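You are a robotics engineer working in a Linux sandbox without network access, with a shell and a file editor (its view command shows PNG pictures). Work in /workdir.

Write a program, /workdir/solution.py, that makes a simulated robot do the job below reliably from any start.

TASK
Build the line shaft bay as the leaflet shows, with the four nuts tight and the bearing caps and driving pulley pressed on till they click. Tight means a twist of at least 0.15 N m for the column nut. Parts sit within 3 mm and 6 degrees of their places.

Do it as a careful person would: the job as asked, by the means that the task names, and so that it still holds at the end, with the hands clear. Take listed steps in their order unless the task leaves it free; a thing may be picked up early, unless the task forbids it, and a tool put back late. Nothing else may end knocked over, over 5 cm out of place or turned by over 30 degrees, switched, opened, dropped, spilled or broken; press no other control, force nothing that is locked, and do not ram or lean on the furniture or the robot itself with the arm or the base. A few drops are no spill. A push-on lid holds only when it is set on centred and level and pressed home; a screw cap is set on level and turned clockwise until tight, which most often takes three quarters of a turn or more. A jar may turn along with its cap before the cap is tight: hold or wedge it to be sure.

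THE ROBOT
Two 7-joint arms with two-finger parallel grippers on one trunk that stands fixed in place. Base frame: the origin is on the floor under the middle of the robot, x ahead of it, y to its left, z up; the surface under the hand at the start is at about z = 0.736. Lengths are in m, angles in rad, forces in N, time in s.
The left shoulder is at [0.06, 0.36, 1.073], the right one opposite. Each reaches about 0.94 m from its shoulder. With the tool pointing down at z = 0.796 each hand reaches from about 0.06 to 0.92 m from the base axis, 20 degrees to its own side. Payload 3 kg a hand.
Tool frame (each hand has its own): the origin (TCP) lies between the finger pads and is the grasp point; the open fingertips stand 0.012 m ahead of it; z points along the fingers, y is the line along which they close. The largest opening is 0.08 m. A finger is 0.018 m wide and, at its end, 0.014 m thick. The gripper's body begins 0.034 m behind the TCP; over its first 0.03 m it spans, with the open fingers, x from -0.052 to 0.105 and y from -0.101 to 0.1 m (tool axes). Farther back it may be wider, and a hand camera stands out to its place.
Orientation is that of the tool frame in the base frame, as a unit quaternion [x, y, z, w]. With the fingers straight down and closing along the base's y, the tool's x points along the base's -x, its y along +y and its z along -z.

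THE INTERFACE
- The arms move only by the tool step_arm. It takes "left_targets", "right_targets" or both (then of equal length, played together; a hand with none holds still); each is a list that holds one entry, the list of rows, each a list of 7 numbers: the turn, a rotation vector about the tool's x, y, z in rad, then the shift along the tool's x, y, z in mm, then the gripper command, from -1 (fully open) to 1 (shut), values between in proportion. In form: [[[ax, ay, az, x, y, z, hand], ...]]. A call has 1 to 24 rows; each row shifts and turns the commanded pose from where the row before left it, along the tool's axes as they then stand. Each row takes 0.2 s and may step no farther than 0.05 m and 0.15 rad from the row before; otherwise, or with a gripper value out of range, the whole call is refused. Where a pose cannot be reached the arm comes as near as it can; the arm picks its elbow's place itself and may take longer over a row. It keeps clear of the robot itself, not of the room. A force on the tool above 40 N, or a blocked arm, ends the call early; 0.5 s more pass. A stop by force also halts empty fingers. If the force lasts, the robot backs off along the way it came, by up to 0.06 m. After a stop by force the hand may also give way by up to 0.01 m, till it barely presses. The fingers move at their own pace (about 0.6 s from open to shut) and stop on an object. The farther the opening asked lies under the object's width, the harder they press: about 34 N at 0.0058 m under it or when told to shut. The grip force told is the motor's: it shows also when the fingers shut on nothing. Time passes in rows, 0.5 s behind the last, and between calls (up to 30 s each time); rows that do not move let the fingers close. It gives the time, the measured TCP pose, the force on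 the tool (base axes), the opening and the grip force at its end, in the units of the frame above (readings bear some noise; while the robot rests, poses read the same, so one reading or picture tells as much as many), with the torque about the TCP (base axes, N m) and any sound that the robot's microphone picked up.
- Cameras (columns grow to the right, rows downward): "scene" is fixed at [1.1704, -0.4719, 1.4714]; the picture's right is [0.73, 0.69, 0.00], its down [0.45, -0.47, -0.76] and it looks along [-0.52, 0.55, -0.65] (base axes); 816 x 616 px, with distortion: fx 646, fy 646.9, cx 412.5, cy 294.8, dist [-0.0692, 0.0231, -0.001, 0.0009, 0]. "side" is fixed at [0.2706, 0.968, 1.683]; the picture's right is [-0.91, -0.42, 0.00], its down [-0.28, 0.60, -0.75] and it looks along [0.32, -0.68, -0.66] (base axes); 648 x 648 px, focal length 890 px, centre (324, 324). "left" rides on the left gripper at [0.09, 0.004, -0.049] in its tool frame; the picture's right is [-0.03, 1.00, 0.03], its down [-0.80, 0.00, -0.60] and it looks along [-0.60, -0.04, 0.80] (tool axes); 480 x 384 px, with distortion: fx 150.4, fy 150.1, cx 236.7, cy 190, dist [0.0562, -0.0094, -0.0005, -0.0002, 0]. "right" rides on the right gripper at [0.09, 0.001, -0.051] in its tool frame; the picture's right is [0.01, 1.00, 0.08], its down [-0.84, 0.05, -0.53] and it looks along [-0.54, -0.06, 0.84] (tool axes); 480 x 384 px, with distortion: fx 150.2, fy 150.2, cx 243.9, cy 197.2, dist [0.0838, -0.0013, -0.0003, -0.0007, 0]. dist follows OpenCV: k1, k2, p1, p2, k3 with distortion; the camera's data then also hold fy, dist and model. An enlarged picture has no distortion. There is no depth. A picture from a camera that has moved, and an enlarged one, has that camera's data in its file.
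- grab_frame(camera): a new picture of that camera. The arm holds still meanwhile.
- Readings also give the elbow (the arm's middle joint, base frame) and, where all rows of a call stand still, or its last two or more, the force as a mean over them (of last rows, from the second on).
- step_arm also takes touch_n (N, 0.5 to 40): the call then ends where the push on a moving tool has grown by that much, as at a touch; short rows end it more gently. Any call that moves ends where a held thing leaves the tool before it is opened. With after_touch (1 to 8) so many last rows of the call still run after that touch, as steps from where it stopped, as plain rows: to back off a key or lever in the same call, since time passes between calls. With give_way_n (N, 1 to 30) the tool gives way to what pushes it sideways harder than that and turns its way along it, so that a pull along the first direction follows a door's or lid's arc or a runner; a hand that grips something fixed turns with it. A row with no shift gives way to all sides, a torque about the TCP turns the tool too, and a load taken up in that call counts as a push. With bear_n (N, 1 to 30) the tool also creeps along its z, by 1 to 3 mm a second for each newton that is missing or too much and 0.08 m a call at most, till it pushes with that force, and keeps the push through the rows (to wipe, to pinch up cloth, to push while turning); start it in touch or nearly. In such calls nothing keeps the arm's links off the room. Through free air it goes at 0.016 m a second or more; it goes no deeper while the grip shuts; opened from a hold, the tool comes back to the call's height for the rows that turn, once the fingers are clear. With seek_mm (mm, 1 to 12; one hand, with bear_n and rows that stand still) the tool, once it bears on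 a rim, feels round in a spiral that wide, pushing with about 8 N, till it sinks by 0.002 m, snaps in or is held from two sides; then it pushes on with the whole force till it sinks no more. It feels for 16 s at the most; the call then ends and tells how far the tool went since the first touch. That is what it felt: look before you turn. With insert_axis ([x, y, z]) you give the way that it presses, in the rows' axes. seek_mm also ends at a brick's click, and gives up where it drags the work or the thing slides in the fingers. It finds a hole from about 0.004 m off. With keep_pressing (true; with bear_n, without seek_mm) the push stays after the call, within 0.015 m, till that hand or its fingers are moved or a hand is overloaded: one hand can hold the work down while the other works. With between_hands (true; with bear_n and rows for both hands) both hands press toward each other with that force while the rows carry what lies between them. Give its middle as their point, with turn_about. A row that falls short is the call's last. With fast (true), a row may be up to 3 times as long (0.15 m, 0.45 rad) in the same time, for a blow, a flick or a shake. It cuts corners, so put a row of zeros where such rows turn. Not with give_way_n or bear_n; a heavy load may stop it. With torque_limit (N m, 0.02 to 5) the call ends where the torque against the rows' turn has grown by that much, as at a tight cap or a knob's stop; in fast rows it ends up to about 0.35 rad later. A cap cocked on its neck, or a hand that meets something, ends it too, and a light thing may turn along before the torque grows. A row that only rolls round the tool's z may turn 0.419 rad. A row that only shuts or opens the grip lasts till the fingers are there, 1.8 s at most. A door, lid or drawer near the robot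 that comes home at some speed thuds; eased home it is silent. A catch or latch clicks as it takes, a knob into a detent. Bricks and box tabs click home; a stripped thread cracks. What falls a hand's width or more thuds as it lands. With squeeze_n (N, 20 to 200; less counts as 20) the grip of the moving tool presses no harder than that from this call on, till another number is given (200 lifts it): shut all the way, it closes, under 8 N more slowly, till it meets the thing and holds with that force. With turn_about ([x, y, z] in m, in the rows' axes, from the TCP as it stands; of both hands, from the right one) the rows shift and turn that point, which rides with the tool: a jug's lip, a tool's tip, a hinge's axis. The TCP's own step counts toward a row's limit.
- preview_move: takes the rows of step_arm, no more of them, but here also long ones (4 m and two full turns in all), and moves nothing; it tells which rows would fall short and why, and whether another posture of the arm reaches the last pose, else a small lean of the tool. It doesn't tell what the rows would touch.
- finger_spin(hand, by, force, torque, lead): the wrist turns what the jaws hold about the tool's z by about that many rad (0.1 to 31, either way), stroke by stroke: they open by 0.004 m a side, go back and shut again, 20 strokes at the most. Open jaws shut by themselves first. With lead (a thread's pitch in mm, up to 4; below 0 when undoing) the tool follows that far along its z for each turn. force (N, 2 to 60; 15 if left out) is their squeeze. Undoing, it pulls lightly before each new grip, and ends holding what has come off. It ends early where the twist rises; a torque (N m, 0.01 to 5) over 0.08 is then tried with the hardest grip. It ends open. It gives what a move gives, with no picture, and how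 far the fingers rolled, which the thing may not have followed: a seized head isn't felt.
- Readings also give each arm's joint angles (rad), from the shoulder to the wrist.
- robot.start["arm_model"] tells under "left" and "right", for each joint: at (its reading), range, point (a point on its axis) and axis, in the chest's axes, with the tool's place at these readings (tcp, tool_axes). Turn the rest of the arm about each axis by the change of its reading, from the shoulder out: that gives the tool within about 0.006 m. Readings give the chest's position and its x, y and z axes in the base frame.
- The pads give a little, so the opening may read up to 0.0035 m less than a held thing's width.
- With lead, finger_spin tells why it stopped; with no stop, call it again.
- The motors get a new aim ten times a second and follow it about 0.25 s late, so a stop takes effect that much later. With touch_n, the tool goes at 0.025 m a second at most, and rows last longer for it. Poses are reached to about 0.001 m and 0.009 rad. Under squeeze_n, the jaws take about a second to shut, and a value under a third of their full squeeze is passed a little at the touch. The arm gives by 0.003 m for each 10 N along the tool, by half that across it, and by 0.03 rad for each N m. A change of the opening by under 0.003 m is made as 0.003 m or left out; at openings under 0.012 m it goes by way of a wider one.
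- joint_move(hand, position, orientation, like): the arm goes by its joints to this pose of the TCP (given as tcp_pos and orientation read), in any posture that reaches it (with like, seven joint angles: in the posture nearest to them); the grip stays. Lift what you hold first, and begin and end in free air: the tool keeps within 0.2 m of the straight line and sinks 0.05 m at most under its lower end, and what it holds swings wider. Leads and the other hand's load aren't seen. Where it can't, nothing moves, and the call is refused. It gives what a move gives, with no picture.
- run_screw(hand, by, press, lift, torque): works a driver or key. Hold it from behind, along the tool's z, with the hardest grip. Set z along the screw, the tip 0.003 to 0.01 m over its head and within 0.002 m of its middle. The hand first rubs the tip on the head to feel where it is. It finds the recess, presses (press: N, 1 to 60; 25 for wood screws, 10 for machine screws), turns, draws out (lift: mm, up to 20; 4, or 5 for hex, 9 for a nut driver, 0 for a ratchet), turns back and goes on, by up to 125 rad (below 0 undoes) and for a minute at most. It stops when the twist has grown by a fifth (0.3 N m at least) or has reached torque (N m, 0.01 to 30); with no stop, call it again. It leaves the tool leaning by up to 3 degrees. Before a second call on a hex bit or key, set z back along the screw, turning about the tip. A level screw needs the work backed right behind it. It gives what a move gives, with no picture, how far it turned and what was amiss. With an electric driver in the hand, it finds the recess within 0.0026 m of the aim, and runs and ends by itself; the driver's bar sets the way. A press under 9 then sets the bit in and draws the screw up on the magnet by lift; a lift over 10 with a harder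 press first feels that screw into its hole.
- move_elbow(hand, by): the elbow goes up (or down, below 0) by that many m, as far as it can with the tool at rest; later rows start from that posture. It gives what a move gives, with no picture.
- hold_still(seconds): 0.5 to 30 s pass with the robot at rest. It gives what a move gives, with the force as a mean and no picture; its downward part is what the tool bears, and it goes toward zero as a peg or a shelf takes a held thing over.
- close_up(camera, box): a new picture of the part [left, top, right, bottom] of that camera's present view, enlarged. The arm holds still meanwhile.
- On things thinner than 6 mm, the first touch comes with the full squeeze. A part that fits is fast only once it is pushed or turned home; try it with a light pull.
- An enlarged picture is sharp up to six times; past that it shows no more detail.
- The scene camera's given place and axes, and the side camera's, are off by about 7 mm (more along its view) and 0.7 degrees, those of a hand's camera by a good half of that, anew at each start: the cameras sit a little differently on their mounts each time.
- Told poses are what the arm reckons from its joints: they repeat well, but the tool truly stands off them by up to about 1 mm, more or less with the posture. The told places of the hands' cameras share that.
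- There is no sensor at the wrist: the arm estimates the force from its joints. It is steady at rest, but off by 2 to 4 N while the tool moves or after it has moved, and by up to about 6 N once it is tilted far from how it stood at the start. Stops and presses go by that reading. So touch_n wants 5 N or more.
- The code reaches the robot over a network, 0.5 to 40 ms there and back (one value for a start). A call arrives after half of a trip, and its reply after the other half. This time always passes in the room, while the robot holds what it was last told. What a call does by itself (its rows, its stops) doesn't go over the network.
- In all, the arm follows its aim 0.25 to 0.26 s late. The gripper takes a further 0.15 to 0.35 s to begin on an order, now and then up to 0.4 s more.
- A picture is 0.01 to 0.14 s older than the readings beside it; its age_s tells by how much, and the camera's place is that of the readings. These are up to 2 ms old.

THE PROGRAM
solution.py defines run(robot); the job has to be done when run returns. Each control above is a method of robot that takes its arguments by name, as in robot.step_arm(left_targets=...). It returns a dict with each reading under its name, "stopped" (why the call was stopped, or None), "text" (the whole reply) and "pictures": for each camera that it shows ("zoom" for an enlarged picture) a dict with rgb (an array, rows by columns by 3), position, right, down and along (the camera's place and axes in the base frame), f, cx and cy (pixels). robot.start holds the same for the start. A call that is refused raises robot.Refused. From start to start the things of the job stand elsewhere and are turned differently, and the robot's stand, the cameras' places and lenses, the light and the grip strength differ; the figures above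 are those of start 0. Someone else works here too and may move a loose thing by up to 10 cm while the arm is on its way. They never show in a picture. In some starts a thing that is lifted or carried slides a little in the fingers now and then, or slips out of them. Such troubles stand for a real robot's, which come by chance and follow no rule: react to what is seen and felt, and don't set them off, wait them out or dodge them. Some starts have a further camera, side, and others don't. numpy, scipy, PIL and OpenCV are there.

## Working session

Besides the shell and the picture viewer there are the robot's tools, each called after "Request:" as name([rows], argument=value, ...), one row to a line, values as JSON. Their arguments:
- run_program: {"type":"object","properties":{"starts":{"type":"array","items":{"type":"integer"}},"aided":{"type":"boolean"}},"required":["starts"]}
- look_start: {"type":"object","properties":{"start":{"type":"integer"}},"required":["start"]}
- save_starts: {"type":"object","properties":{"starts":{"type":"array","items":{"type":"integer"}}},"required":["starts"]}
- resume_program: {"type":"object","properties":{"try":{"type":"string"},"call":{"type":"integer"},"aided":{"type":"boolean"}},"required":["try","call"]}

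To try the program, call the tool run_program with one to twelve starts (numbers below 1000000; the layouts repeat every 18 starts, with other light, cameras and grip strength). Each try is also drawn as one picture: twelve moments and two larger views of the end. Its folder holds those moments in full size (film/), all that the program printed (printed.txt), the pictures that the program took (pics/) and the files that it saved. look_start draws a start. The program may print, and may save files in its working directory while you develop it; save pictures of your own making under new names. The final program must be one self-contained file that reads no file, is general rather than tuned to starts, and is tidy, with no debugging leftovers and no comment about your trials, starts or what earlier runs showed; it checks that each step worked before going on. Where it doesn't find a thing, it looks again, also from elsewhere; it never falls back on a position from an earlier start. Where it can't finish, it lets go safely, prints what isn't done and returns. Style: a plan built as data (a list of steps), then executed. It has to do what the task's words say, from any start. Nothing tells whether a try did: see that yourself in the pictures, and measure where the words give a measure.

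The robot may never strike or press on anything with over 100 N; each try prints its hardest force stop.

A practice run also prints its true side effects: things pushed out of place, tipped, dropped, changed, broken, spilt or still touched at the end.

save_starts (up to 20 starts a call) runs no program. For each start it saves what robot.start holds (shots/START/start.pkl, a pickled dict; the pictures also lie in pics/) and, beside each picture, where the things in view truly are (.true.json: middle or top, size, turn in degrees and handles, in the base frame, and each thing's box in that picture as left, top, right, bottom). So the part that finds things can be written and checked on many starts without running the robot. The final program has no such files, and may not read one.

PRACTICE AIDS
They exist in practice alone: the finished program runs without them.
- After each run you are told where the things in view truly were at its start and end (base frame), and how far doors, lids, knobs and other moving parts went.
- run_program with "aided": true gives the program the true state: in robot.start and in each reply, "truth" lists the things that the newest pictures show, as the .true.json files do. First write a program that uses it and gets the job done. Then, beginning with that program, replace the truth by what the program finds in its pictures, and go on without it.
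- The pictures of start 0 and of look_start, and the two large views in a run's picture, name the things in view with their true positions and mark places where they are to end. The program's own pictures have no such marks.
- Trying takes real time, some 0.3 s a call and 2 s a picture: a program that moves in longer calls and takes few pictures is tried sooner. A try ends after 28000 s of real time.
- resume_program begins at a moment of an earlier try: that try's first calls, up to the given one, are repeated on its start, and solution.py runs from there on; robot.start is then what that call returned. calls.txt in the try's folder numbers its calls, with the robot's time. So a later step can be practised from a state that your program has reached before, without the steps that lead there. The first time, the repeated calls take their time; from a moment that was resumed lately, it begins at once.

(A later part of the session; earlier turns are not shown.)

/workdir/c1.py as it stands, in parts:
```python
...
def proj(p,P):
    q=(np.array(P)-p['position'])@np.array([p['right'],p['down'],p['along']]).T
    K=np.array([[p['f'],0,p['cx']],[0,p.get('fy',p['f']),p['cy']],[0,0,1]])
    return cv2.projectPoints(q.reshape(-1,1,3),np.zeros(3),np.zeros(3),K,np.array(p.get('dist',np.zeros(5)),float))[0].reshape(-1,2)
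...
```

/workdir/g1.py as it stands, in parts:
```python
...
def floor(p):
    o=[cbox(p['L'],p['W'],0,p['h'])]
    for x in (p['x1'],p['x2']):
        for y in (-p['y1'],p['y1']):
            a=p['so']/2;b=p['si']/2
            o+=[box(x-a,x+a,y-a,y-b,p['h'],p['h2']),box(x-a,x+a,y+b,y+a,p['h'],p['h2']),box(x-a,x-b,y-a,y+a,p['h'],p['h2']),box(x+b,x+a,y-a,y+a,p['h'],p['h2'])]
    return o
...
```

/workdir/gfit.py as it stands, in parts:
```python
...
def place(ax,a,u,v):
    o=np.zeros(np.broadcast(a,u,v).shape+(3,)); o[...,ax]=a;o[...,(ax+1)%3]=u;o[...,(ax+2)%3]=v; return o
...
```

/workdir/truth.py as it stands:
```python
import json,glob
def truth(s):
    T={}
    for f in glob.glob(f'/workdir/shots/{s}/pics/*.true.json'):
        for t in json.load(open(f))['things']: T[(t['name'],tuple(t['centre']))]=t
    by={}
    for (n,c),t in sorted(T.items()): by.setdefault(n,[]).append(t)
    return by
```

View /workdir/v/a.png

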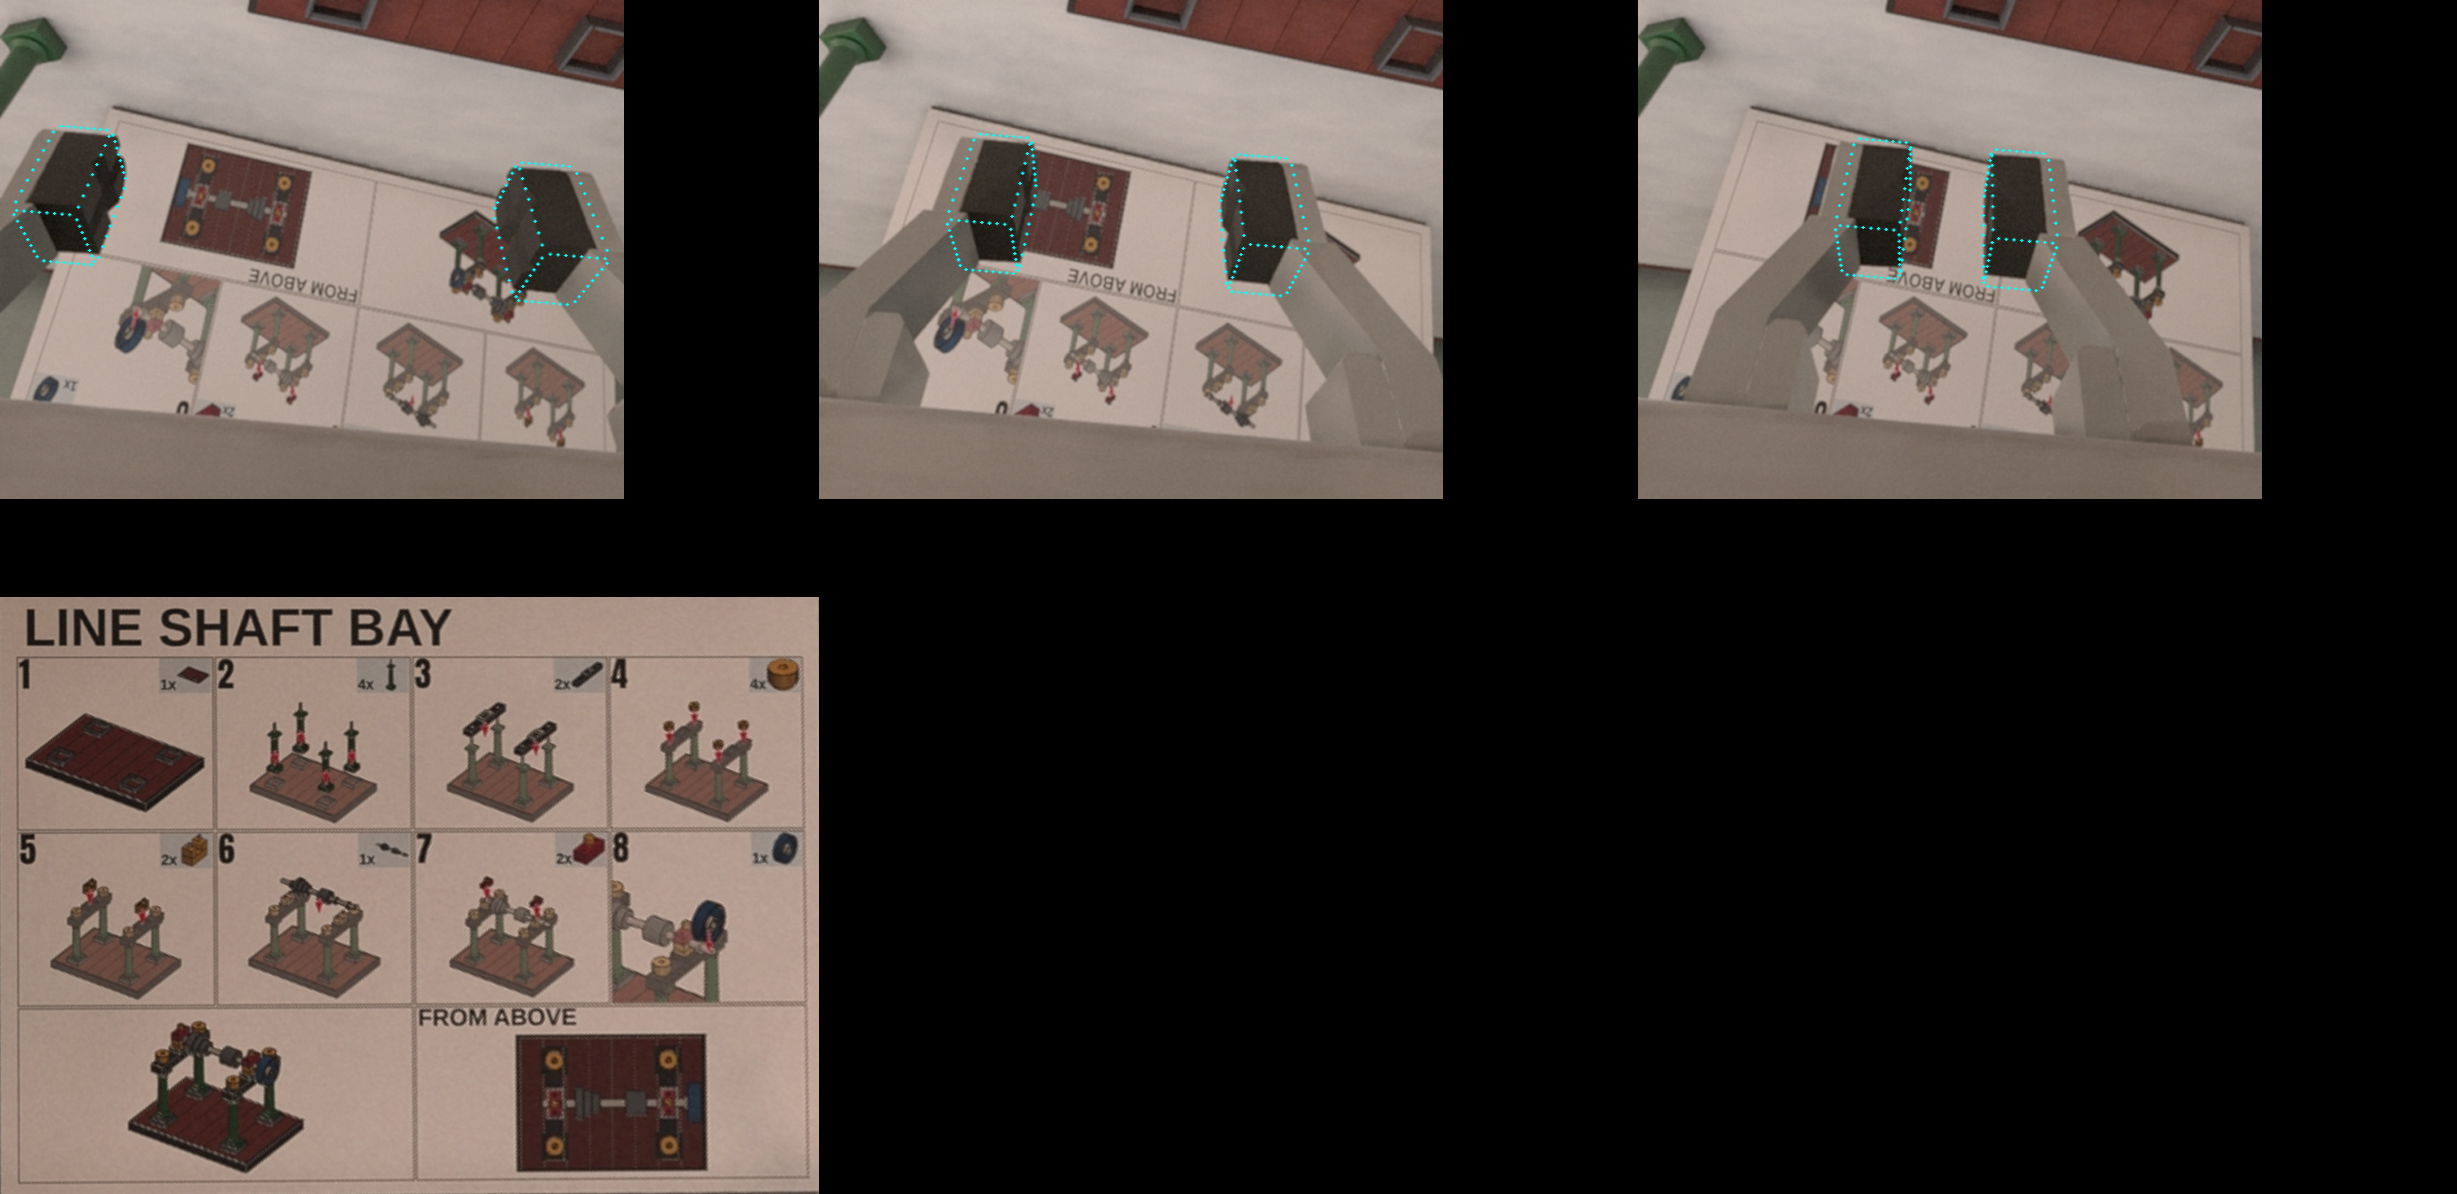

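```bash
cd /workdir
mkdir -p src; cat > src/10_geometry.py <<'E'
"""Build the line shaft bay as its leaflet shows.

The hand cameras are calibrated against the finger pads and the bay floor. Every part is then found by
fitting a model of its edges to enlarged pictures: on the table, in the fingers and in its place.
PLAN, at the end of the file, lists the steps. Lengths are in mm and angles in degrees throughout.
"""
import itertools
from dataclasses import dataclass, field

import cv2
import numpy as np
from scipy.spatial import ConvexHull
from scipy.spatial.transform import Rotation


class Trouble(Exception):
    """A move or a step did not come out as it should."""


# ---------------------------------------------------------------- poses (4 x 4 matrices)

def frame(axes, origin):
    pose = np.eye(4)
    pose[:3, :3], pose[:3, 3] = axes, origin
    return pose


def shift(x=0.0, y=0.0, z=0.0):
    return frame(np.eye(3), (x, y, z))


def turn(x=0.0, y=0.0, z=0.0):
    return frame(cv2.Rodrigues(np.radians([x, y, z], dtype=float))[0], (0, 0, 0))


def nudge(six):
    """A shift (the first three numbers) and a turn (the last three) in one pose."""
    return shift(*six[:3]) @ turn(*six[3:6])


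def level(x, y, z, yaw):
    return shift(x, y, z) @ turn(z=yaw)


def inverse(pose):
    return frame(pose[:3, :3].T, -pose[:3, :3].T @ pose[:3, 3])


def apply(pose, points):
    return np.asarray(points, float) @ pose[:3, :3].T + pose[:3, 3]


def wrap(angle, period=360.0):
    return (angle + period / 2) % period - period / 2


def bearing_of(vector):
    return np.degrees(np.arctan2(vector[1], vector[0]))


def turn_between(a, b):
    """The rotation vector that turns pose a into pose b, in a's axes."""
    return Rotation.from_matrix(a[:3, :3].T @ b[:3, :3]).as_rotvec(degrees=True)


def distance(a, b):
    return np.linalg.norm(a[:3, 3] - b[:3, 3])


def angle_between(a, b):
    return np.linalg.norm(turn_between(a, b))


def blend(a, b, share):
    axes = a[:3, :3] @ turn(*turn_between(a, b) * share)[:3, :3]
    return frame(axes, a[:3, 3] + (b[:3, 3] - a[:3, 3]) * share)


DOWN = turn(y=180)


def hand_pose(point, yaw, lean=0.0):
    """The tool at a point. At yaw 0 its camera is on the robot's side; lean tips the fingers away from it."""
    return level(*point, yaw) @ DOWN @ turn(y=-lean)


def hand_yaw(pose):
    return wrap(bearing_of(pose[:3, 1]) - 90)


# ---------------------------------------------------------------- shapes

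def box(x0, x1, y0, y1, z0, z1):
    return np.array(list(itertools.product((x0, x1), (y0, y1), (z0, z1))), float)


def slab(width, length, z0, z1, x=0.0, y=0.0):
    return box(x - width / 2, x + width / 2, y - length / 2, y + length / 2, z0, z1)


def circle(diameter, at, axis=2, y=0.0):
    angles = np.arange(36) * np.pi / 18
    points = np.c_[np.cos(angles) * diameter / 2, np.sin(angles) * diameter / 2, np.full(36, float(at))]
    return np.roll(points, axis - 2, axis=1) + (0, y, 0)


def turned(*profile, axis=2, y=0.0):
    """A convex body of revolution, from pairs of a diameter and a place along the axis."""
    return np.vstack([circle(diameter, at, axis, y) for diameter, at in profile])


def rod(diameter, start, end, axis=2, y=0.0):
    return turned((diameter, start), (diameter, end), axis=axis, y=y)


def rectangle(width, length, z, x=0.0, y=0.0):
    return slab(width, length, z, z, x, y)[[0, 4, 6, 2]]


class Shape:
    """A union of convex solids, with marks (a closed line and the normal of its face) drawn on them."""

    def __init__(self, solids, marks=(), step=1.5, creases=True):
        self.planes, lines, skin = [], [], []
        for corners in solids:
            hull = ConvexHull(corners)
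            self.planes.append(np.unique(hull.equations.round(5), axis=0))
            for i, others in enumerate(hull.neighbors):
                for j in others[others > i]:
                    n1, n2 = hull.equations[i, :3], hull.equations[j, :3]
                    if n1 @ n2 < 0.9999:
                        a, b = corners[np.intersect1d(hull.simplices[i], hull.simplices[j])]
                        lines.append((a, b, n1, n2, creases and n1 @ n2 < 0.8))
                skin.append(self._cover(*corners[hull.simplices[i]], 2 * step))
        for outline, normal in marks:
            lines += [(a, b, normal, normal, True) for a, b in zip(outline, np.roll(outline, 1, axis=0))]
        samples = []
        for a, b, n1, n2, crease in lines:
            length = np.linalg.norm(b - a)
            count = max(1, int(length / step))
            samples += [np.r_[a + (b - a) * (k + 0.5) / count, (b - a) / length, n1, n2, crease, min(1, length / step)]
                        for k in range(count)]
        self.samples = np.array(samples)
        points = np.vstack(skin or [self.samples[:, :3]])
        self.cloud = points[np.unique((points / (2 * step)).round(), axis=0, return_index=True)[1]]
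        self.low, self.high = points.min(0), points.max(0)
        self.corners = box(*np.c_[self.low, self.high].ravel())
        self.middle = (self.low + self.high) / 2

    @staticmethod
    def _cover(a, b, c, step):
        count = int(max(np.linalg.norm(b - a), np.linalg.norm(c - a), np.linalg.norm(c - b)) / step) + 1
        u, v = np.mgrid[:count + 1, :count + 1].reshape(2, -1)
        keep = u + v <= count
        return a + np.outer(u[keep] / count, b - a) + np.outer(v[keep] / count, c - a)

    def hides(self, points, eye, margin=-0.15):
        """For each point, whether this shape stands between it and the eye."""
        hidden = np.zeros(len(points), bool)
        for planes in self.planes:
            outside = points @ planes[:, :3].T + planes[:, 3] - margin
            rate = (eye - points) @ planes[:, :3].T + 1e-9
            cross = -outside / rate
            enter = np.where(rate < 0, cross, 0).max(1)
            leave = np.where(rate > 0, cross, 1).min(1)
            hidden |= np.maximum(enter, 0) < np.minimum(leave, 1)
        return hidden

    def edges(self, eye):
        """Points, directions and weights of the edges that an eye sees."""
        s = self.samples
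        first = ((eye - s[:, :3]) * s[:, 6:9]).sum(1) > 0
        second = ((eye - s[:, :3]) * s[:, 9:12]).sum(1) > 0
        s = s[(first != second) | (first & (s[:, 12] > 0))]
        s = s[~self.hides(s[:, :3], eye)]
        return s[:, :3], s[:, 3:6], s[:, 13]


E
cat > src/20_shapes.py <<'E'
UP = np.array([0.0, 0.0, 1.0])
ALONG = np.array([1.0, 0.0, 0.0])
SIDES = (-1, 1)

# Places in the bay floor's frame: x runs along the shaft towards the pulley, y away from the robot.
FRAME_X, STUD_Y = 75.0, 55.0
DECK_Z, CAPITAL_Z, GIRDER_TOP_Z, SHAFT_Z, CHEEK_Z = 20.0, 124.0, 140.0, 155.6, 162.0
SHAFT_X, PULLEY_X = 12.7, 96.0
SOCKETS = [(x * FRAME_X, y * STUD_Y) for y in (1, -1) for x in SIDES]


def socket_walls(x, y):
    wall = np.array([(u, v, z) for u in (-17.5, 17.5)
                     for v, z in ((14.4, 20), (17.5, 20), (14.4, 28), (17.5, 28), (16, 30))])
    return [apply(level(x, y, 0, yaw), wall) for yaw in (0, 90, 180, 270)]


WALLS = [wall for socket in SOCKETS for wall in socket_walls(*socket)]
FLOOR = Shape([slab(249.4, 175.4, 0, 19.2)], step=3)
DECK = Shape(WALLS, [(rectangle(240.5, 168.7, DECK_Z), UP)], step=2, creases=False)
COLUMN = Shape([slab(27.9, 27.9, 0, 13.6), rod(24, 13.6, 16.6), turned((16.8, 20), (15, 92)),
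                slab(23.7, 23.7, 99.8, 104.1), turned((5.8, 104), (5.8, 132), (3.6, 133.6))])
GIRDER = Shape([slab(23.7, 145.8, 0, 16), slab(23.5, 38.8, 16, 22.6)],
               [(circle(7.9, 16, y=side * STUD_Y), UP) for side in SIDES], step=2)
NUT = Shape([rod(23.9, 4.2, 15.6)], [(circle(6.8, 15.6), UP)])
BEARING = Shape([slab(16, 32, 0, 10.5)]
                + [np.vstack([box(-8, 8, side * 5.5, side * 16, 10.5, 19.5), box(-8, 8, side * 7.3, side * 16, 21, 21.8)])
                   for side in SIDES]
                + [turned((4, 21.8), (4, 27.8), (2, 29.3), y=side * 11.2) for side in SIDES], step=1.2)
CAP = Shape([slab(15.8, 32.9, 0, 11.7), turned((11, 15.8), (11, 21.8), (8, 23.3), (3, 24))],
            [(circle(5.1, 11.7, y=side * 11.2), UP) for side in SIDES], step=1.2)
SHAFT = Shape([turned((8, -105), (9.9, -103.9), (9.9, 103.9), (8, 105), axis=0)]
              + [rod(17.8, x, x + 4, axis=0) for x in (-77.7, 48.3, 82.7)]
              + [rod(*size, axis=0) for size in ((41.7, -60.3, -49.1), (34, -49.1, -38.1), (25.8, -38.1, -27.6),
                                                 (31.9, 5.5, 33.1))], step=2)
PULLEY = Shape([rod(51.9, -8.7, 8.7, axis=0)],
               [(circle(diameter, side * 8.7, axis=0), side * ALONG) for diameter in (46.1, 19.3) for side in SIDES],
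               step=2)
CRADLE = Shape([box(-100, 80, -24, 24, -33, -27), box(-96, 72, -16, 16, -27, 2)], step=3)
RACK = Shape([slab(36, 58, -30, -18)], step=3)
LEAFLET_LEAN = turn(x=60)
LEAFLET = Shape([apply(LEAFLET_LEAN, box(-205, 205, 0, 299, -2, 0))],
                [(apply(LEAFLET_LEAN, rectangle(95, 69, 0, 100.5, 45.5)), LEAFLET_LEAN[:3, 2])], step=5)


def gripper_boxes(gap):
    """The hand as boxes (x0, x1, y0, y1, z0, z1) in the tool frame: pads, fingers, body, camera, wrist."""
    half = gap / 2
    return np.array([(-9, 9, half, half + 14, -6, 12), (-9, 9, -half - 14, -half, -6, 12),
                     (-11, 11, half + 5, half + 27, -34, -8), (-11, 11, -half - 27, -half - 5, -34, -8),
                     (-33, 33, -101, 101, -105, -34), (-52, -33, -20, 20, -90, -45),
                     (33, 110, -20, 20, -85, -35), (-60, 60, -60, 60, -280, -105)], float)


def pad_shape(gap):
    return Shape([box(-8.7, 8.7, side * gap / 2, side * (gap / 2 + 7.5), -5.3, 10.5) for side in SIDES],
                 step=0.8, creases=False)


E
cat > src/30_vision.py <<'E'
# ---------------------------------------------------------------- pictures and edge fitting

class View:
    """An enlarged picture of a hand camera, with where the hand stood for it."""

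    def __init__(self, picture, arm):
        self.arm, self.tool, self.gap = arm, arm.pose, arm.gap
        self.told = camera_pose(picture)
        self.focal, self.centre = picture["f"], np.array([picture["cx"], picture["cy"]])
        self.rgb = cv2.GaussianBlur(picture["rgb"].astype(np.float32), (0, 0), 0.8)
        self.size = np.array(self.rgb.shape[1::-1])

    @property
    def pose(self):
        return self.told @ nudge(self.arm.camera_error)

    def project(self, points):
        """Pixels of points that are given in the camera's frame."""
        return points[..., :2] / np.maximum(points[..., 2:], 1) * self.focal + self.centre

    def pixels(self, points):
        return self.project(apply(inverse(self.pose), points))

    def inside(self, pixels, border=3):
        return ((pixels > border) & (pixels < self.size - 1 - border)).all(-1)

    def on_plane(self, pixels, z):
        pose = self.pose
        rays = np.c_[(pixels - self.centre) / self.focal, np.ones(len(pixels))] @ pose[:3, :3].T
        return pose[:3, 3] + rays * ((z - pose[2, 3]) / np.minimum(rays[:, 2:], -0.05))

    def behind_hand(self, points):
        """For points in the base frame, whether the fingers or the hand's body hide them."""
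        to_tool = inverse(self.tool)
        start, eye = apply(to_tool, points)[:, None], apply(to_tool, self.pose[:3, 3])
        boxes = gripper_boxes(self.gap)[:5]
        rate = eye - start + 1e-9
        a, b = (boxes[:, 0::2] - 0.3 - start) / rate, (boxes[:, 1::2] + 0.3 - start) / rate
        return (np.maximum(np.minimum(a, b).max(2), 0) < np.minimum(np.maximum(a, b).min(2), 1)).any(1)

    def channel(self, shape):
        """The picture in which a shape's edges show best."""
        if shape is not DECK:
            return self.rgb
        rgb = self.rgb / self.arm.white * self.arm.white.mean()
        return np.clip((rgb[..., :1] - rgb[..., 2:]) / (rgb.sum(2, keepdims=True) + 30) * 600, 30, 150).repeat(3, 2)

    def edges(self, shape, pose, others=(), of_hand=False):
        """The edge points of a shape (in its own frame) that show here, with pixels, normals and weights."""
        eye = self.pose[:3, 3]
        points, directions, weights = shape.edges(apply(inverse(pose), eye))
        world = apply(pose, points)
        keep = self.inside(self.pixels(world))
        if not of_hand:
            keep &= ~self.behind_hand(world)
        for other, other_pose in others:
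            to_other = inverse(other_pose)
            keep[keep] = ~other.hides(apply(to_other, world[keep]), apply(to_other, eye))
        pixels = self.pixels(world[keep])
        along = self.pixels(apply(pose, points[keep] + 0.1 * directions[keep])) - pixels
        normals = along[:, ::-1] * (1, -1) / (np.linalg.norm(along, axis=1, keepdims=True) + 1e-9)
        return points[keep], pixels, normals, weights[keep]


def camera_pose(picture):
    axes = Rotation.from_matrix(np.array([picture["right"], picture["down"], picture["along"]]).T).as_matrix()
    return frame(axes, np.array(picture["position"]) * 1000)


def sample(image, pixels):
    pixels = pixels.astype(np.float32)
    return cv2.remap(image, pixels[..., 0], pixels[..., 1], cv2.INTER_LINEAR, borderMode=cv2.BORDER_REPLICATE)


def nearest_edges(image, pixels, normals, reach):
    """How far along each normal the likeliest edge lies, and how clear it is (0 to 1)."""
    steps = np.arange(-int(reach) - 2, int(reach) + 3)
    across = pixels[:, None] + normals[:, None] * steps[:, None]
    along = normals[:, None, ::-1] * (1, -1)
    profile = sum(sample(image, across + along * k) for k in range(-2, 3)) / 5
    slope = np.linalg.norm(profile[:, 2:] - profile[:, :-2], axis=2) / 2
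    inner = slope[:, 1:-1]
    peaks = (inner >= slope[:, :-2]) & (inner > slope[:, 2:]) & (inner > 1.2)
    best = (peaks * inner / (inner + 6) * np.exp(-(steps[2:-2] / reach) ** 2)).argmax(1)
    rows = np.arange(len(best))
    a, b, c = (slope[rows, best + k] for k in range(3))
    offsets = steps[2:-2][best] + np.clip((a - c) / (2 * np.minimum(a - 2 * b + c, -1e-6)), -0.5, 0.5)
    return offsets, peaks[rows, best] * b * b / (b * b + 9)


@dataclass
class Sight:
    """One shape in one view; place(x) gives the camera's pose and the shape's for the unknowns x."""
    view: View
    shape: Shape
    place: object
    others: list = ()
    of_hand: bool = False


def adjust(sights, spread, reaches):
    """Fit unknowns (zero, give or take spread) so that the model edges meet those of the pictures.

    Returns the unknowns, the share of the edges that were met, and the length of edge in view.
    """
    spread = np.asarray(spread, float)
    free = np.flatnonzero(spread)
    x, met, length = np.zeros(len(spread)), 0.0, 0.0
    images = [sight.view.channel(sight.shape) for sight in sights]
    for reach in reaches:
        slopes, offsets, clearness, weights, tolerances = [], [], [], [], []
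        for sight, image in zip(sights, images):
            view = sight.view
            camera, pose = sight.place(x)
            points, pixels, normals, weight = view.edges(sight.shape, view.pose @ inverse(camera) @ pose,
                                                         sight.others, sight.of_hand)
            if len(points) < 4:
                continue
            scale = view.focal / np.median(apply(inverse(camera) @ pose, points)[:, 2])
            offset, clear = nearest_edges(image, pixels, normals, np.clip(reach * scale, 2, 40))
            columns = []
            for k in free:
                camera, pose = sight.place(x + 0.01 * (np.arange(len(x)) == k))
                columns.append(((view.project(apply(inverse(camera) @ pose, points)) - pixels) * normals).sum(1) / 0.01)
            slopes.append(np.array(columns).T)
            offsets.append(offset)
            clearness.append(clear)
            weights.append(weight)
            tolerances.append(np.full((len(points), 2), (max(0.5, reach * scale / 4), max(1.0, 0.3 * scale))))
        if not slopes:
            return x, 0.0, 0.0
        slope, offset, clear, weight, tolerance = map(np.concatenate, (slopes, offsets, clearness, weights, tolerances))
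        prior, step = 1 / spread[free] ** 2, np.zeros(len(free))
        for _ in range(6):
            trust = 0.1 * weight * clear / tolerance[:, 0] ** 2 / (1 + ((offset - slope @ step) / tolerance[:, 0]) ** 2)
            step = np.linalg.solve((slope.T * trust) @ slope + np.diag(prior), (slope.T * trust) @ offset - prior * x[free])
        x[free] += step
        length = weight.sum()
        met = (weight * clear * (np.abs(offset - slope @ step) < tolerance[:, 1])).sum() / length
    return x, met, length


FINE = (1.5, 1.0, 0.7, 0.5, 0.5)
WIDE = (5, 4, 3, 2) + FINE


def fit(shape, pose, views, spread, others=(), reaches=FINE, axes=None):
    """Refine a shape's pose by shifts and turns in the frame `axes`; returns it with the share of edges met."""
    axes = shift(*pose[:3, 3]) if axes is None else axes
    local = inverse(axes) @ pose

    def placer(camera):
        return lambda x: (camera, axes @ nudge(x) @ local)

    x, met, length = adjust([Sight(view, shape, placer(view.pose), others) for view in views], spread, reaches)
    return axes @ nudge(x) @ local, met * min(1, length / 25)


def search(shape, poses, view, span, others=(), step=1.0, plane=np.eye(3)[:2], keep=3):
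    """Try the poses, each shifted up to span along the plane's two directions; returns the best few."""
    anchor = apply(poses[0], shape.middle)
    scale = view.focal / np.linalg.norm(anchor - view.pose[:3, 3])
    image = cv2.GaussianBlur(view.channel(shape), (0, 0), max(0.5, 0.25 * step * scale))
    dx, dy = cv2.Sobel(image, -1, 1, 0, scale=1 / 8), cv2.Sobel(image, -1, 0, 1, scale=1 / 8)
    maps = []
    for angle in np.arange(8) * np.pi / 8:
        slope = np.linalg.norm(dx * np.cos(angle) + dy * np.sin(angle), axis=2)
        slope = np.maximum(slope - 0.7 * np.linalg.norm(dy * np.cos(angle) - dx * np.sin(angle), axis=2), 0)
        maps.append(cv2.GaussianBlur(slope / (slope + 4), (0, 0), max(0.5, 0.4 * step * scale)))
    maps = np.pad(np.array(maps), ((0, 0), (1, 1), (1, 1)))
    ticks = np.arange(-span, span + step / 2, step)
    shifts = np.array(list(itertools.product(ticks, ticks))) @ plane
    to_camera = inverse(view.pose)
    found = []
    for pose in poses:
        points, _, normals, weights = view.edges(shape, pose, others)
        if len(points) < 10:
            continue
        thin = slice(None, None, 1 + len(points) // 160)
        bins = (np.arctan2(normals[thin, 1], normals[thin, 0]) * 8 / np.pi).round().astype(int) % 8
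        pixels = view.project(apply(to_camera @ pose, points[thin]) + (shifts @ to_camera[:3, :3].T)[:, None])
        pixels = np.clip(pixels.round().astype(int) + 1, 0, view.size + 1)
        scores = maps[bins, pixels[..., 1], pixels[..., 0]] @ weights[thin] / weights[thin].sum()
        found.append((scores.max(), shift(*shifts[scores.argmax()]) @ pose))
    return [pose for _, pose in sorted(found, key=lambda entry: -entry[0])[:keep]]


def colour_masks(view):
    """Which pixels have which of the kit's colours, judged against the table's white."""
    rgb = view.rgb / view.arm.white
    value = rgb.max(2)
    pale = (value - rgb.min(2)) < 0.2 * value
    bright = np.percentile(value[pale], 80) if pale.mean() > 0.05 else 1.0
    hue, saturation, value = cv2.split(cv2.cvtColor((rgb / bright).astype(np.float32), cv2.COLOR_RGB2HSV))
    return {"table": (saturation < 0.22) & (value > 0.5),
            "green": (hue > 75) & (hue < 175) & (saturation > 0.2),
            "blue": (hue > 180) & (hue < 250) & (saturation > 0.28),
            "red": ((hue < 22) | (hue > 335)) & (saturation > 0.35),
            "brass": (hue > 24) & (hue < 68) & (saturation > 0.45),
            "black": (value < 0.4) & (saturation < 0.4),
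            "grey": (value > 0.15) & (value < 0.68) & (saturation < 0.25)}


E
cat > src/40_arm.py <<'E'
# ---------------------------------------------------------------- the arms

OPEN, SHUT = 80.0, 0.0
ARM_LENGTH, WRIST_OFFSET, HAND_LENGTH = 719.4, 88.0, 207.0


class Arm:
    """One arm with its gripper and its camera."""

    def __init__(self, rig, side):
        self.rig, self.side = rig, side
        self.sign = 1 if side == "left" else -1
        start = rig.robot.start
        self.shoulder = 1000 * (np.array(start["chest position"]) + start["arm_model"][side]["point"][0])
        self.lens = start["pictures"][side]
        self.mount = inverse(self.pose) @ camera_pose(self.lens)
        self.camera_error = np.zeros(6)
        self.white = np.ones(3, np.float32)
        self.aim, self.opening = self.pose, OPEN
        self.settled = True
        self.held, self.grasp = None, None

    # readings

    def reading(self, name):
        return self.rig.readings[f"{self.side}_{name}"]

    @property
    def pose(self):
        return frame(Rotation.from_quat(self.reading("orientation")).as_matrix(), 1000 * np.array(self.reading("tcp_pos")))

    @property
    def gap(self):
        return 1000 * self.reading("finger_gap")

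    @property
    def force(self):
        return np.array(self.reading("contact_force"))

    # reach

    def wrist(self, pose):
        flange = pose[:3, 3] - HAND_LENGTH * pose[:3, 2]
        inward = self.shoulder - flange
        inward -= pose[:3, 2] * (inward @ pose[:3, 2])
        return flange + WRIST_OFFSET * inward / np.linalg.norm(inward)

    def slack(self, pose):
        """How much farther the arm could stretch at this pose."""
        return ARM_LENGTH - np.linalg.norm(self.wrist(pose) - self.shoulder)

    def outward(self, point):
        return bearing_of(np.asarray(point)[:3] - self.shoulder)

    def roll(self, pose):
        """The last joint's angle, about; it runs from -209 to 119 degrees."""
        return wrap(self.sign * (hand_yaw(pose) - self.outward(self.wrist(pose))) + 45) - 45

    def reaches(self, pose, slack=10):
        return self.slack(pose) >= slack and -190 < self.roll(pose) < 104

    def drawn_in(self, pose, slack=4):
        """The pose, brought towards the shoulder as far as is needed to reach it."""
        for _ in range(6):
            lack = slack - self.slack(pose)
            if lack < 0.05:
                break
            pose = turn(z=self.outward(pose[:3, 3])) @ shift(-lack) @ turn(z=-self.outward(pose[:3, 3])) @ pose
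        return pose

    # moves

    def rows(self, poses, step):
        """Rows from the present aim through the poses, with a pause at each corner."""
        rows, here, grip = [], self.aim, 1 - self.opening / 40
        for pose in poses:
            count = int(np.ceil(max(distance(here, pose) / step, angle_between(here, pose) / 8, 0.01)))
            stops = [blend(here, pose, k / count) for k in range(count + 1)]
            for a, b in zip(stops, stops[1:]):
                rows.append([*np.radians(turn_between(a, b)), *apply(inverse(a), b[:3, 3]), grip])
            here = pose
        return [[float(value) for value in row] for row in rows]

    def move(self, *poses, step=40.0, **options):
        """Go straight through the poses; returns why the arm stopped early, or None."""
        rows = self.rows(poses, step)
        self.aim, self.settled = poses[-1], False
        for first in range(0, len(rows), 24):
            stopped = self.rig.call("step_arm", **{f"{self.side}_targets": [rows[first:first + 24]]}, **options)["stopped"]
            if stopped:
                break
        if stopped or {"bear_n", "give_way_n"} & set(options):
            self.aim = self.pose
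        return stopped

    def set_fingers(self, opening, **options):
        self.opening = float(np.clip(opening, SHUT, OPEN))
        self.move(self.aim, **options)

    def settle(self):
        if not self.settled:
            self.rig.call("hold_still", seconds=0.5)
            self.settled = True

    # pictures

    def camera_at(self, pose):
        return pose @ self.mount @ nudge(self.camera_error)

    def raw_pixels(self, points, pose):
        lens = self.lens
        local = apply(inverse(self.camera_at(pose)), points)
        local[:, 2] = np.maximum(local[:, 2], 0.4 * np.linalg.norm(local[:, :2], axis=1))
        matrix = np.array([[lens["f"], 0, lens["cx"]], [0, lens.get("fy", lens["f"]), lens["cy"]], [0, 0, 1]], float)
        bend = np.array(lens.get("dist", np.zeros(5)), float)
        return cv2.projectPoints(local[:, None], np.zeros(3), np.zeros(3), matrix, bend)[0][:, 0]

    def look(self, points=None):
        """An enlarged picture that just holds the points, or the whole view."""
        self.settle()
        size = np.array(self.lens["rgb"].shape[1::-1])
        low, high = np.zeros(2), size
        if points is not None:
            pixels = np.clip(self.raw_pixels(points, self.pose), 0, size)
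            half = size / 2 * np.clip((1.1 * np.ptp(pixels, axis=0) / size).max(), 1 / 6, 1)
            centre = np.clip((pixels.min(0) + pixels.max(0)) / 2, half, size - half)
            low, high = centre - half, centre + half
        reply = self.rig.call("close_up", camera=self.side, box=[int(round(value)) for value in (*low, *high)])
        return View(reply["pictures"]["zoom"], self)


class Rig:
    """The robot, its latest readings and the sounds heard so far."""

    def __init__(self, robot):
        self.robot, self.readings, self.sounds = robot, dict(robot.start), []
        self.arms = [Arm(self, "left"), Arm(self, "right")]

    def call(self, control, **arguments):
        reply = getattr(self.robot, control)(**arguments)
        self.readings.update(reply)
        self.sounds += [line for line in reply["text"].lower().splitlines() if "sound" in line or "heard" in line]
        return reply


E
cat > build.py <<'E'
import glob
open('/workdir/main.py','w').write(''.join(open(f).read() for f in sorted(glob.glob('/workdir/src/*.py'))).rstrip()+'\n')
E
python3 build.py; time python3 -c "
import main as m
for n in 'FLOOR DECK COLUMN GIRDER NUT BEARING CAP SHAFT PULLEY CRADLE LEAFLET'.split():
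    s=getattr(m,n);print(n,len(s.samples),len(s.cloud),s.low.round(1),s.high.round(1),len(s.edges(m.np.array([100,80,150.]))[0]))
"
cat > solution.py <<'E'
import sys,pickle,os
sys.path.insert(0,'/workdir')
from main import *
from truth import truth
def run(robot):
    s=int(os.getcwd().split('start')[-1]);f=truth(s%18)['bay floor'][0]
    F=level(f['centre'][0]*1000,f['centre'][1]*1000,f['foot_top_z'][0]*1000,f['yaw']);Z=F[2,3]
    rig=Rig(robot);D=[]
    for a in rig.arms: a.move(hand_pose((420,a.sign*400,1050),0))
    def keep(tag,a,v): v.arm=None;v.rgb=v.rgb.astype(np.float16);D.append((tag,a.side,v))
    for a in rig.arms:
        for y in (470,130):
            a.move(hand_pose((600,a.sign*y,Z+310),0,-12));keep('survey',a,a.look())
        c=F[:3,3]+[-40,0,0]
        for yaw,lean,h in ((-100,0,230),(-50,0,220),(0,0,210),(50,0,220),(95,0,230),(0,25,200),(0,-20,200),(-60,-20,220),(60,-20,220)):
            o=a.outward(c);T=a.drawn_in(hand_pose(c+[0,0,h],o*.6+yaw,lean),25)
            if not a.reaches(T): continue
            a.move(T)
            keep('floor',a,a.look(apply(F,FLOOR.corners)))
            for x,y in SOCKETS:
                P=apply(F,slab(75,65,20,30,x*1.15,y*1.05));px=a.raw_pixels(P.mean(0)[None],a.pose)[0]
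                if 10<px[0]<470 and 10<px[1]<300: keep('sock',a,a.look(P))
        a.move(hand_pose((560,a.sign*330,Z+200),0,-25))
        for g in (80,50,20):
            a.set_fingers(g)
            for side in SIDES: keep('pad',a,a.look(apply(a.pose,box(-14,14,side*(g/2-4),side*(g/2+14),-10,16))))
        a.set_fingers(80)
        a.move(hand_pose((420,a.sign*400,1050),0))
    pickle.dump((F,D,{a.side:(a.mount,a.lens) for a in rig.arms}),open(f'/workdir/data/cal{s}.pkl','wb'))
E
mkdir -p data
```

```text
FLOOR 588 2954 [-124.7  -87.7   -0. ] [124.7  87.7  19.2] 282
DECK 2120 912 [-92.5 -72.5  20. ] [92.5 72.5 30. ] 1037
COLUMN 3044 1340 [-14. -14.   0.] [ 14.   14.  133.6] 491
GIRDER 568 879 [-11.9 -72.9  -0. ] [11.9 72.9 22.6] 423
NUT 360 234 [-12.  -12.    4.2] [12.  12.  15.6] 103
BEARING 1098 628 [ -8. -16.  -0.] [ 8.  16.  29.3] 447
CAP 700 448 [ -7.9 -16.5  -0. ] [ 7.9 16.5 24. ] 275
SHAFT 5652 1294 [-105.   -20.8  -20.8] [105.   20.9  20.8] 516
PULLEY 648 429 [ -8.7 -26.  -26. ] [ 8.7 26.  26. ] 228
CRADLE 612 1041 [-100.  -24.  -33.] [80. 24.  2.] 390
LEAFLET 632 1666 [-205.   -0.   -1.] [205.  151.2 258.9] 346
real	0m1.109s
user	0m1.053s
sys	0m0.114s
```

Request:
run_program(starts=[0,6,12,21])

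```text
start 0: the program ran to its end; ended at 99 s after 155 calls; force stops 0; side effects: none; picture: runs/008_start0/film.png
truly, at the start (base frame, m): bay floor middle [0.762, 0.062, 0.751], turned -100.0 degrees; bay column middle [0.836, 0.271, 0.803], turned -100.0 degrees; bay column middle [0.782, 0.262, 0.803], turned -70.0 degrees; bay column middle [0.881, -0.091, 0.803], turned -92.0 degrees; bay column middle [0.948, -0.145, 0.803], turned -110.0 degrees; bay girder middle [0.559, 0.366, 0.747], turned -62.0 degrees; shaft bearing middle [0.718, 0.281, 0.75], turned -74.0 degrees; bay girder middle [0.73, 0.429, 0.747], turned -83.0 degrees; shaft bearing middle [0.789, 0.357, 0.75], turned -91.0 degrees; line shaft middle [0.778, -0.219, 0.769], turned 177.0 degrees; column nut middle [0.624, 0.053, 0.744], turned -99.0 degrees; column nut middle [0.56, 0.06, 0.744], turned -108.0 degrees; column nut middle [0.619, -0.016, 0.744], turned -107.0 degrees; column nut middle [0.692, -0.099, 0.744], turned -88.0 degrees; bearing cap middle [0.623, 0.279, 0.748], turned -67.0 degrees; bearing cap middle [0.564, 0.32, 0.748], turned -56.0 degrees
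truly, at the end (base frame, m): bay floor middle [0.762, 0.062, 0.751], turned -100.0 degrees; bay column middle [0.836, 0.271, 0.803], turned -100.0 degrees; bay column middle [0.782, 0.262, 0.803], turned -70.0 degrees; bay column middle [0.881, -0.091, 0.803], turned -92.0 degrees; bay column middle [0.948, -0.145, 0.803], turned -110.0 degrees; bay girder middle [0.559, 0.366, 0.747], turned -62.0 degrees; shaft bearing middle [0.718, 0.281, 0.75], turned -74.0 degrees; bay girder middle [0.73, 0.429, 0.747], turned -83.0 degrees; shaft bearing middle [0.789, 0.357, 0.75], turned -91.0 degrees; line shaft middle [0.778, -0.219, 0.769], turned 177.0 degrees; column nut middle [0.624, 0.053, 0.744], turned -99.0 degrees; column nut middle [0.56, 0.06, 0.744], turned -108.0 degrees; column nut middle [0.619, -0.016, 0.744], turned -107.0 degrees; column nut middle [0.692, -0.099, 0.744], turned -88.0 degrees; bearing cap middle [0.623, 0.279, 0.748], turned -67.0 degrees; bearing cap middle [0.564, 0.32, 0.748], turned -56.0 degrees

start 6: the program ran to its end; ended at 95 s after 153 calls; force stops 0; side effects: none; picture: runs/008_start6/film.png
truly, at the start (base frame, m): bay floor middle [0.751, -0.05, 0.759], turned -85.0 degrees; bay column middle [0.83, 0.154, 0.811], turned -123.0 degrees; bay column middle [0.881, 0.275, 0.811], turned -138.0 degrees; bay column middle [0.913, -0.196, 0.811], turned -66.0 degrees; bay column middle [0.831, -0.217, 0.811], turned -70.0 degrees; bay girder middle [0.703, 0.312, 0.756], turned -85.0 degrees; shaft bearing middle [0.69, 0.176, 0.759], turned -89.0 degrees; bay girder middle [0.735, 0.447, 0.756], turned -69.0 degrees; shaft bearing middle [0.825, 0.197, 0.759], turned -94.0 degrees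; line shaft middle [0.746, -0.325, 0.777], turned 165.0 degrees; column nut middle [0.558, 0.013, 0.752], turned -113.0 degrees; column nut middle [0.567, 0.086, 0.752], turned -84.0 degrees; column nut middle [0.566, -0.05, 0.752], turned -54.0 degrees; column nut middle [0.584, -0.159, 0.752], turned -92.0 degrees; bearing cap middle [0.725, 0.251, 0.756], turned -88.0 degrees; bearing cap middle [0.564, 0.227, 0.756], turned -99.0 degrees
truly, at the end (base frame, m): bay floor middle [0.751, -0.05, 0.759], turned -85.0 degrees; bay column middle [0.83, 0.154, 0.811], turned -123.0 degrees; bay column middle [0.881, 0.275, 0.811], turned -138.0 degrees; bay column middle [0.913, -0.196, 0.811], turned -66.0 degrees; bay column middle [0.831, -0.217, 0.811], turned -70.0 degrees; bay girder middle [0.703, 0.312, 0.756], turned -85.0 degrees; shaft bearing middle [0.69, 0.176, 0.759], turned -89.0 degrees; bay girder middle [0.735, 0.447, 0.756], turned -69.0 degrees; shaft bearing middle [0.825, 0.197, 0.759], turned -94.0 degrees; line shaft middle [0.746, -0.325, 0.777], turned 165.0 degrees; column nut middle [0.558, 0.013, 0.752], turned -113.0 degrees; column nut middle [0.567, 0.086, 0.752], turned -84.0 degrees; column nut middle [0.566, -0.05, 0.752], turned -54.0 degrees; column nut middle [0.584, -0.159, 0.752], turned -92.0 degrees; bearing cap middle [0.725, 0.251, 0.756], turned -88.0 degrees; bearing cap middle [0.564, 0.227, 0.756], turned -99.0 degrees

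start 12: the program ran to its end; ended at 97 s after 159 calls; force stops 0; side effects: none; picture: runs/008_start12/film.png
truly, at the start (base frame, m): bay floor middle [0.802, 0.139, 0.764], turned -94.0 degrees; bay column middle [0.793, 0.332, 0.816], turned -47.0 degrees; bay column middle [0.788, 0.447, 0.816], turned -79.0 degrees; bay column middle [0.869, -0.055, 0.816], turned -80.0 degrees; bay column middle [0.935, -0.113, 0.816], turned -101.0 degrees; bay girder middle [0.7, 0.475, 0.761], turned -62.0 degrees; shaft bearing middle [0.627, 0.359, 0.764], turned -71.0 degrees; bay girder middle [0.58, 0.614, 0.761], turned -86.0 degrees; shaft bearing middle [0.575, 0.282, 0.764], turned 101.0 degrees; line shaft middle [0.811, -0.175, 0.782], turned -173.0 degrees; column nut middle [0.657, 0.158, 0.757], turned -63.0 degrees; column nut middle [0.6, 0.247, 0.757], turned -97.0 degrees; column nut middle [0.567, 0.114, 0.757], turned -110.0 degrees; column nut middle [0.754, -0.031, 0.757], turned -35.0 degrees; bearing cap middle [0.644, 0.198, 0.761], turned -78.0 degrees; bearing cap middle [0.733, 0.399, 0.761], turned 98.0 degrees
truly, at the end (base frame, m): bay floor middle [0.802, 0.139, 0.764], turned -94.0 degrees; bay column middle [0.793, 0.332, 0.816], turned -47.0 degrees; bay column middle [0.788, 0.447, 0.816], turned -79.0 degrees; bay column middle [0.869, -0.055, 0.816], turned -80.0 degrees; bay column middle [0.935, -0.113, 0.816], turned -101.0 degrees; bay girder middle [0.7, 0.475, 0.761], turned -62.0 degrees; shaft bearing middle [0.627, 0.359, 0.764], turned -71.0 degrees; bay girder middle [0.58, 0.614, 0.761], turned -86.0 degrees; shaft bearing middle [0.575, 0.282, 0.764], turned 101.0 degrees; line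 shaft middle [0.811, -0.175, 0.782], turned -173.0 degrees; column nut middle [0.657, 0.158, 0.757], turned -63.0 degrees; column nut middle [0.6, 0.247, 0.757], turned -97.0 degrees; column nut middle [0.567, 0.114, 0.757], turned -110.0 degrees; column nut middle [0.754, -0.031, 0.757], turned -35.0 degrees; bearing cap middle [0.644, 0.198, 0.761], turned -78.0 degrees; bearing cap middle [0.733, 0.399, 0.761], turned 98.0 degrees

start 21: the program ran to its end; ended at 98 s after 153 calls; force stops 0; side effects: none; picture: runs/008_start21/film.png
truly, at the start (base frame, m): bay floor middle [0.779, -0.114, 0.763], turned -100.0 degrees; bay column middle [0.85, 0.066, 0.815], turned -90.0 degrees; bay column middle [0.869, 0.137, 0.815], turned -67.0 degrees; bay column middle [0.88, -0.298, 0.815], turned -139.0 degrees; bay column middle [0.826, -0.414, 0.815], turned -102.0 degrees; bay girder middle [0.693, 0.229, 0.76], turned -93.0 degrees; shaft bearing middle [0.737, 0.087, 0.763], turned -67.0 degrees; bay girder middle [0.761, 0.369, 0.76], turned -91.0 degrees; shaft bearing middle [0.643, 0.08, 0.763], turned -63.0 degrees; line shaft middle [0.728, -0.445, 0.781], turned -162.0 degrees; column nut middle [0.589, -0.085, 0.756], turned -92.0 degrees; column nut middle [0.635, 0.028, 0.756], turned -124.0 degrees; column nut middle [0.619, -0.146, 0.756], turned -97.0 degrees; column nut middle [0.602, -0.267, 0.756], turned -87.0 degrees; bearing cap middle [0.799, 0.134, 0.76], turned -74.0 degrees; bearing cap middle [0.631, 0.136, 0.76], turned -95.0 degrees
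truly, at the end (base frame, m): bay floor middle [0.779, -0.114, 0.763], turned -100.0 degrees; bay column middle [0.85, 0.066, 0.815], turned -90.0 degrees; bay column middle [0.869, 0.137, 0.815], turned -67.0 degrees; bay column middle [0.88, -0.298, 0.815], turned -139.0 degrees; bay column middle [0.826, -0.414, 0.815], turned -102.0 degrees; bay girder middle [0.693, 0.229, 0.76], turned -93.0 degrees; shaft bearing middle [0.737, 0.087, 0.763], turned -67.0 degrees; bay girder middle [0.761, 0.369, 0.76], turned -91.0 degrees; shaft bearing middle [0.643, 0.08, 0.763], turned -63.0 degrees; line shaft middle [0.728, -0.445, 0.781], turned -162.0 degrees; column nut middle [0.589, -0.085, 0.756], turned -92.0 degrees; column nut middle [0.635, 0.028, 0.756], turned -124.0 degrees; column nut middle [0.619, -0.146, 0.756], turned -97.0 degrees; column nut middle [0.602, -0.267, 0.756], turned -87.0 degrees; bearing cap middle [0.799, 0.134, 0.76], turned -74.0 degrees; bearing cap middle [0.631, 0.136, 0.76], turned -95.0 degrees
```

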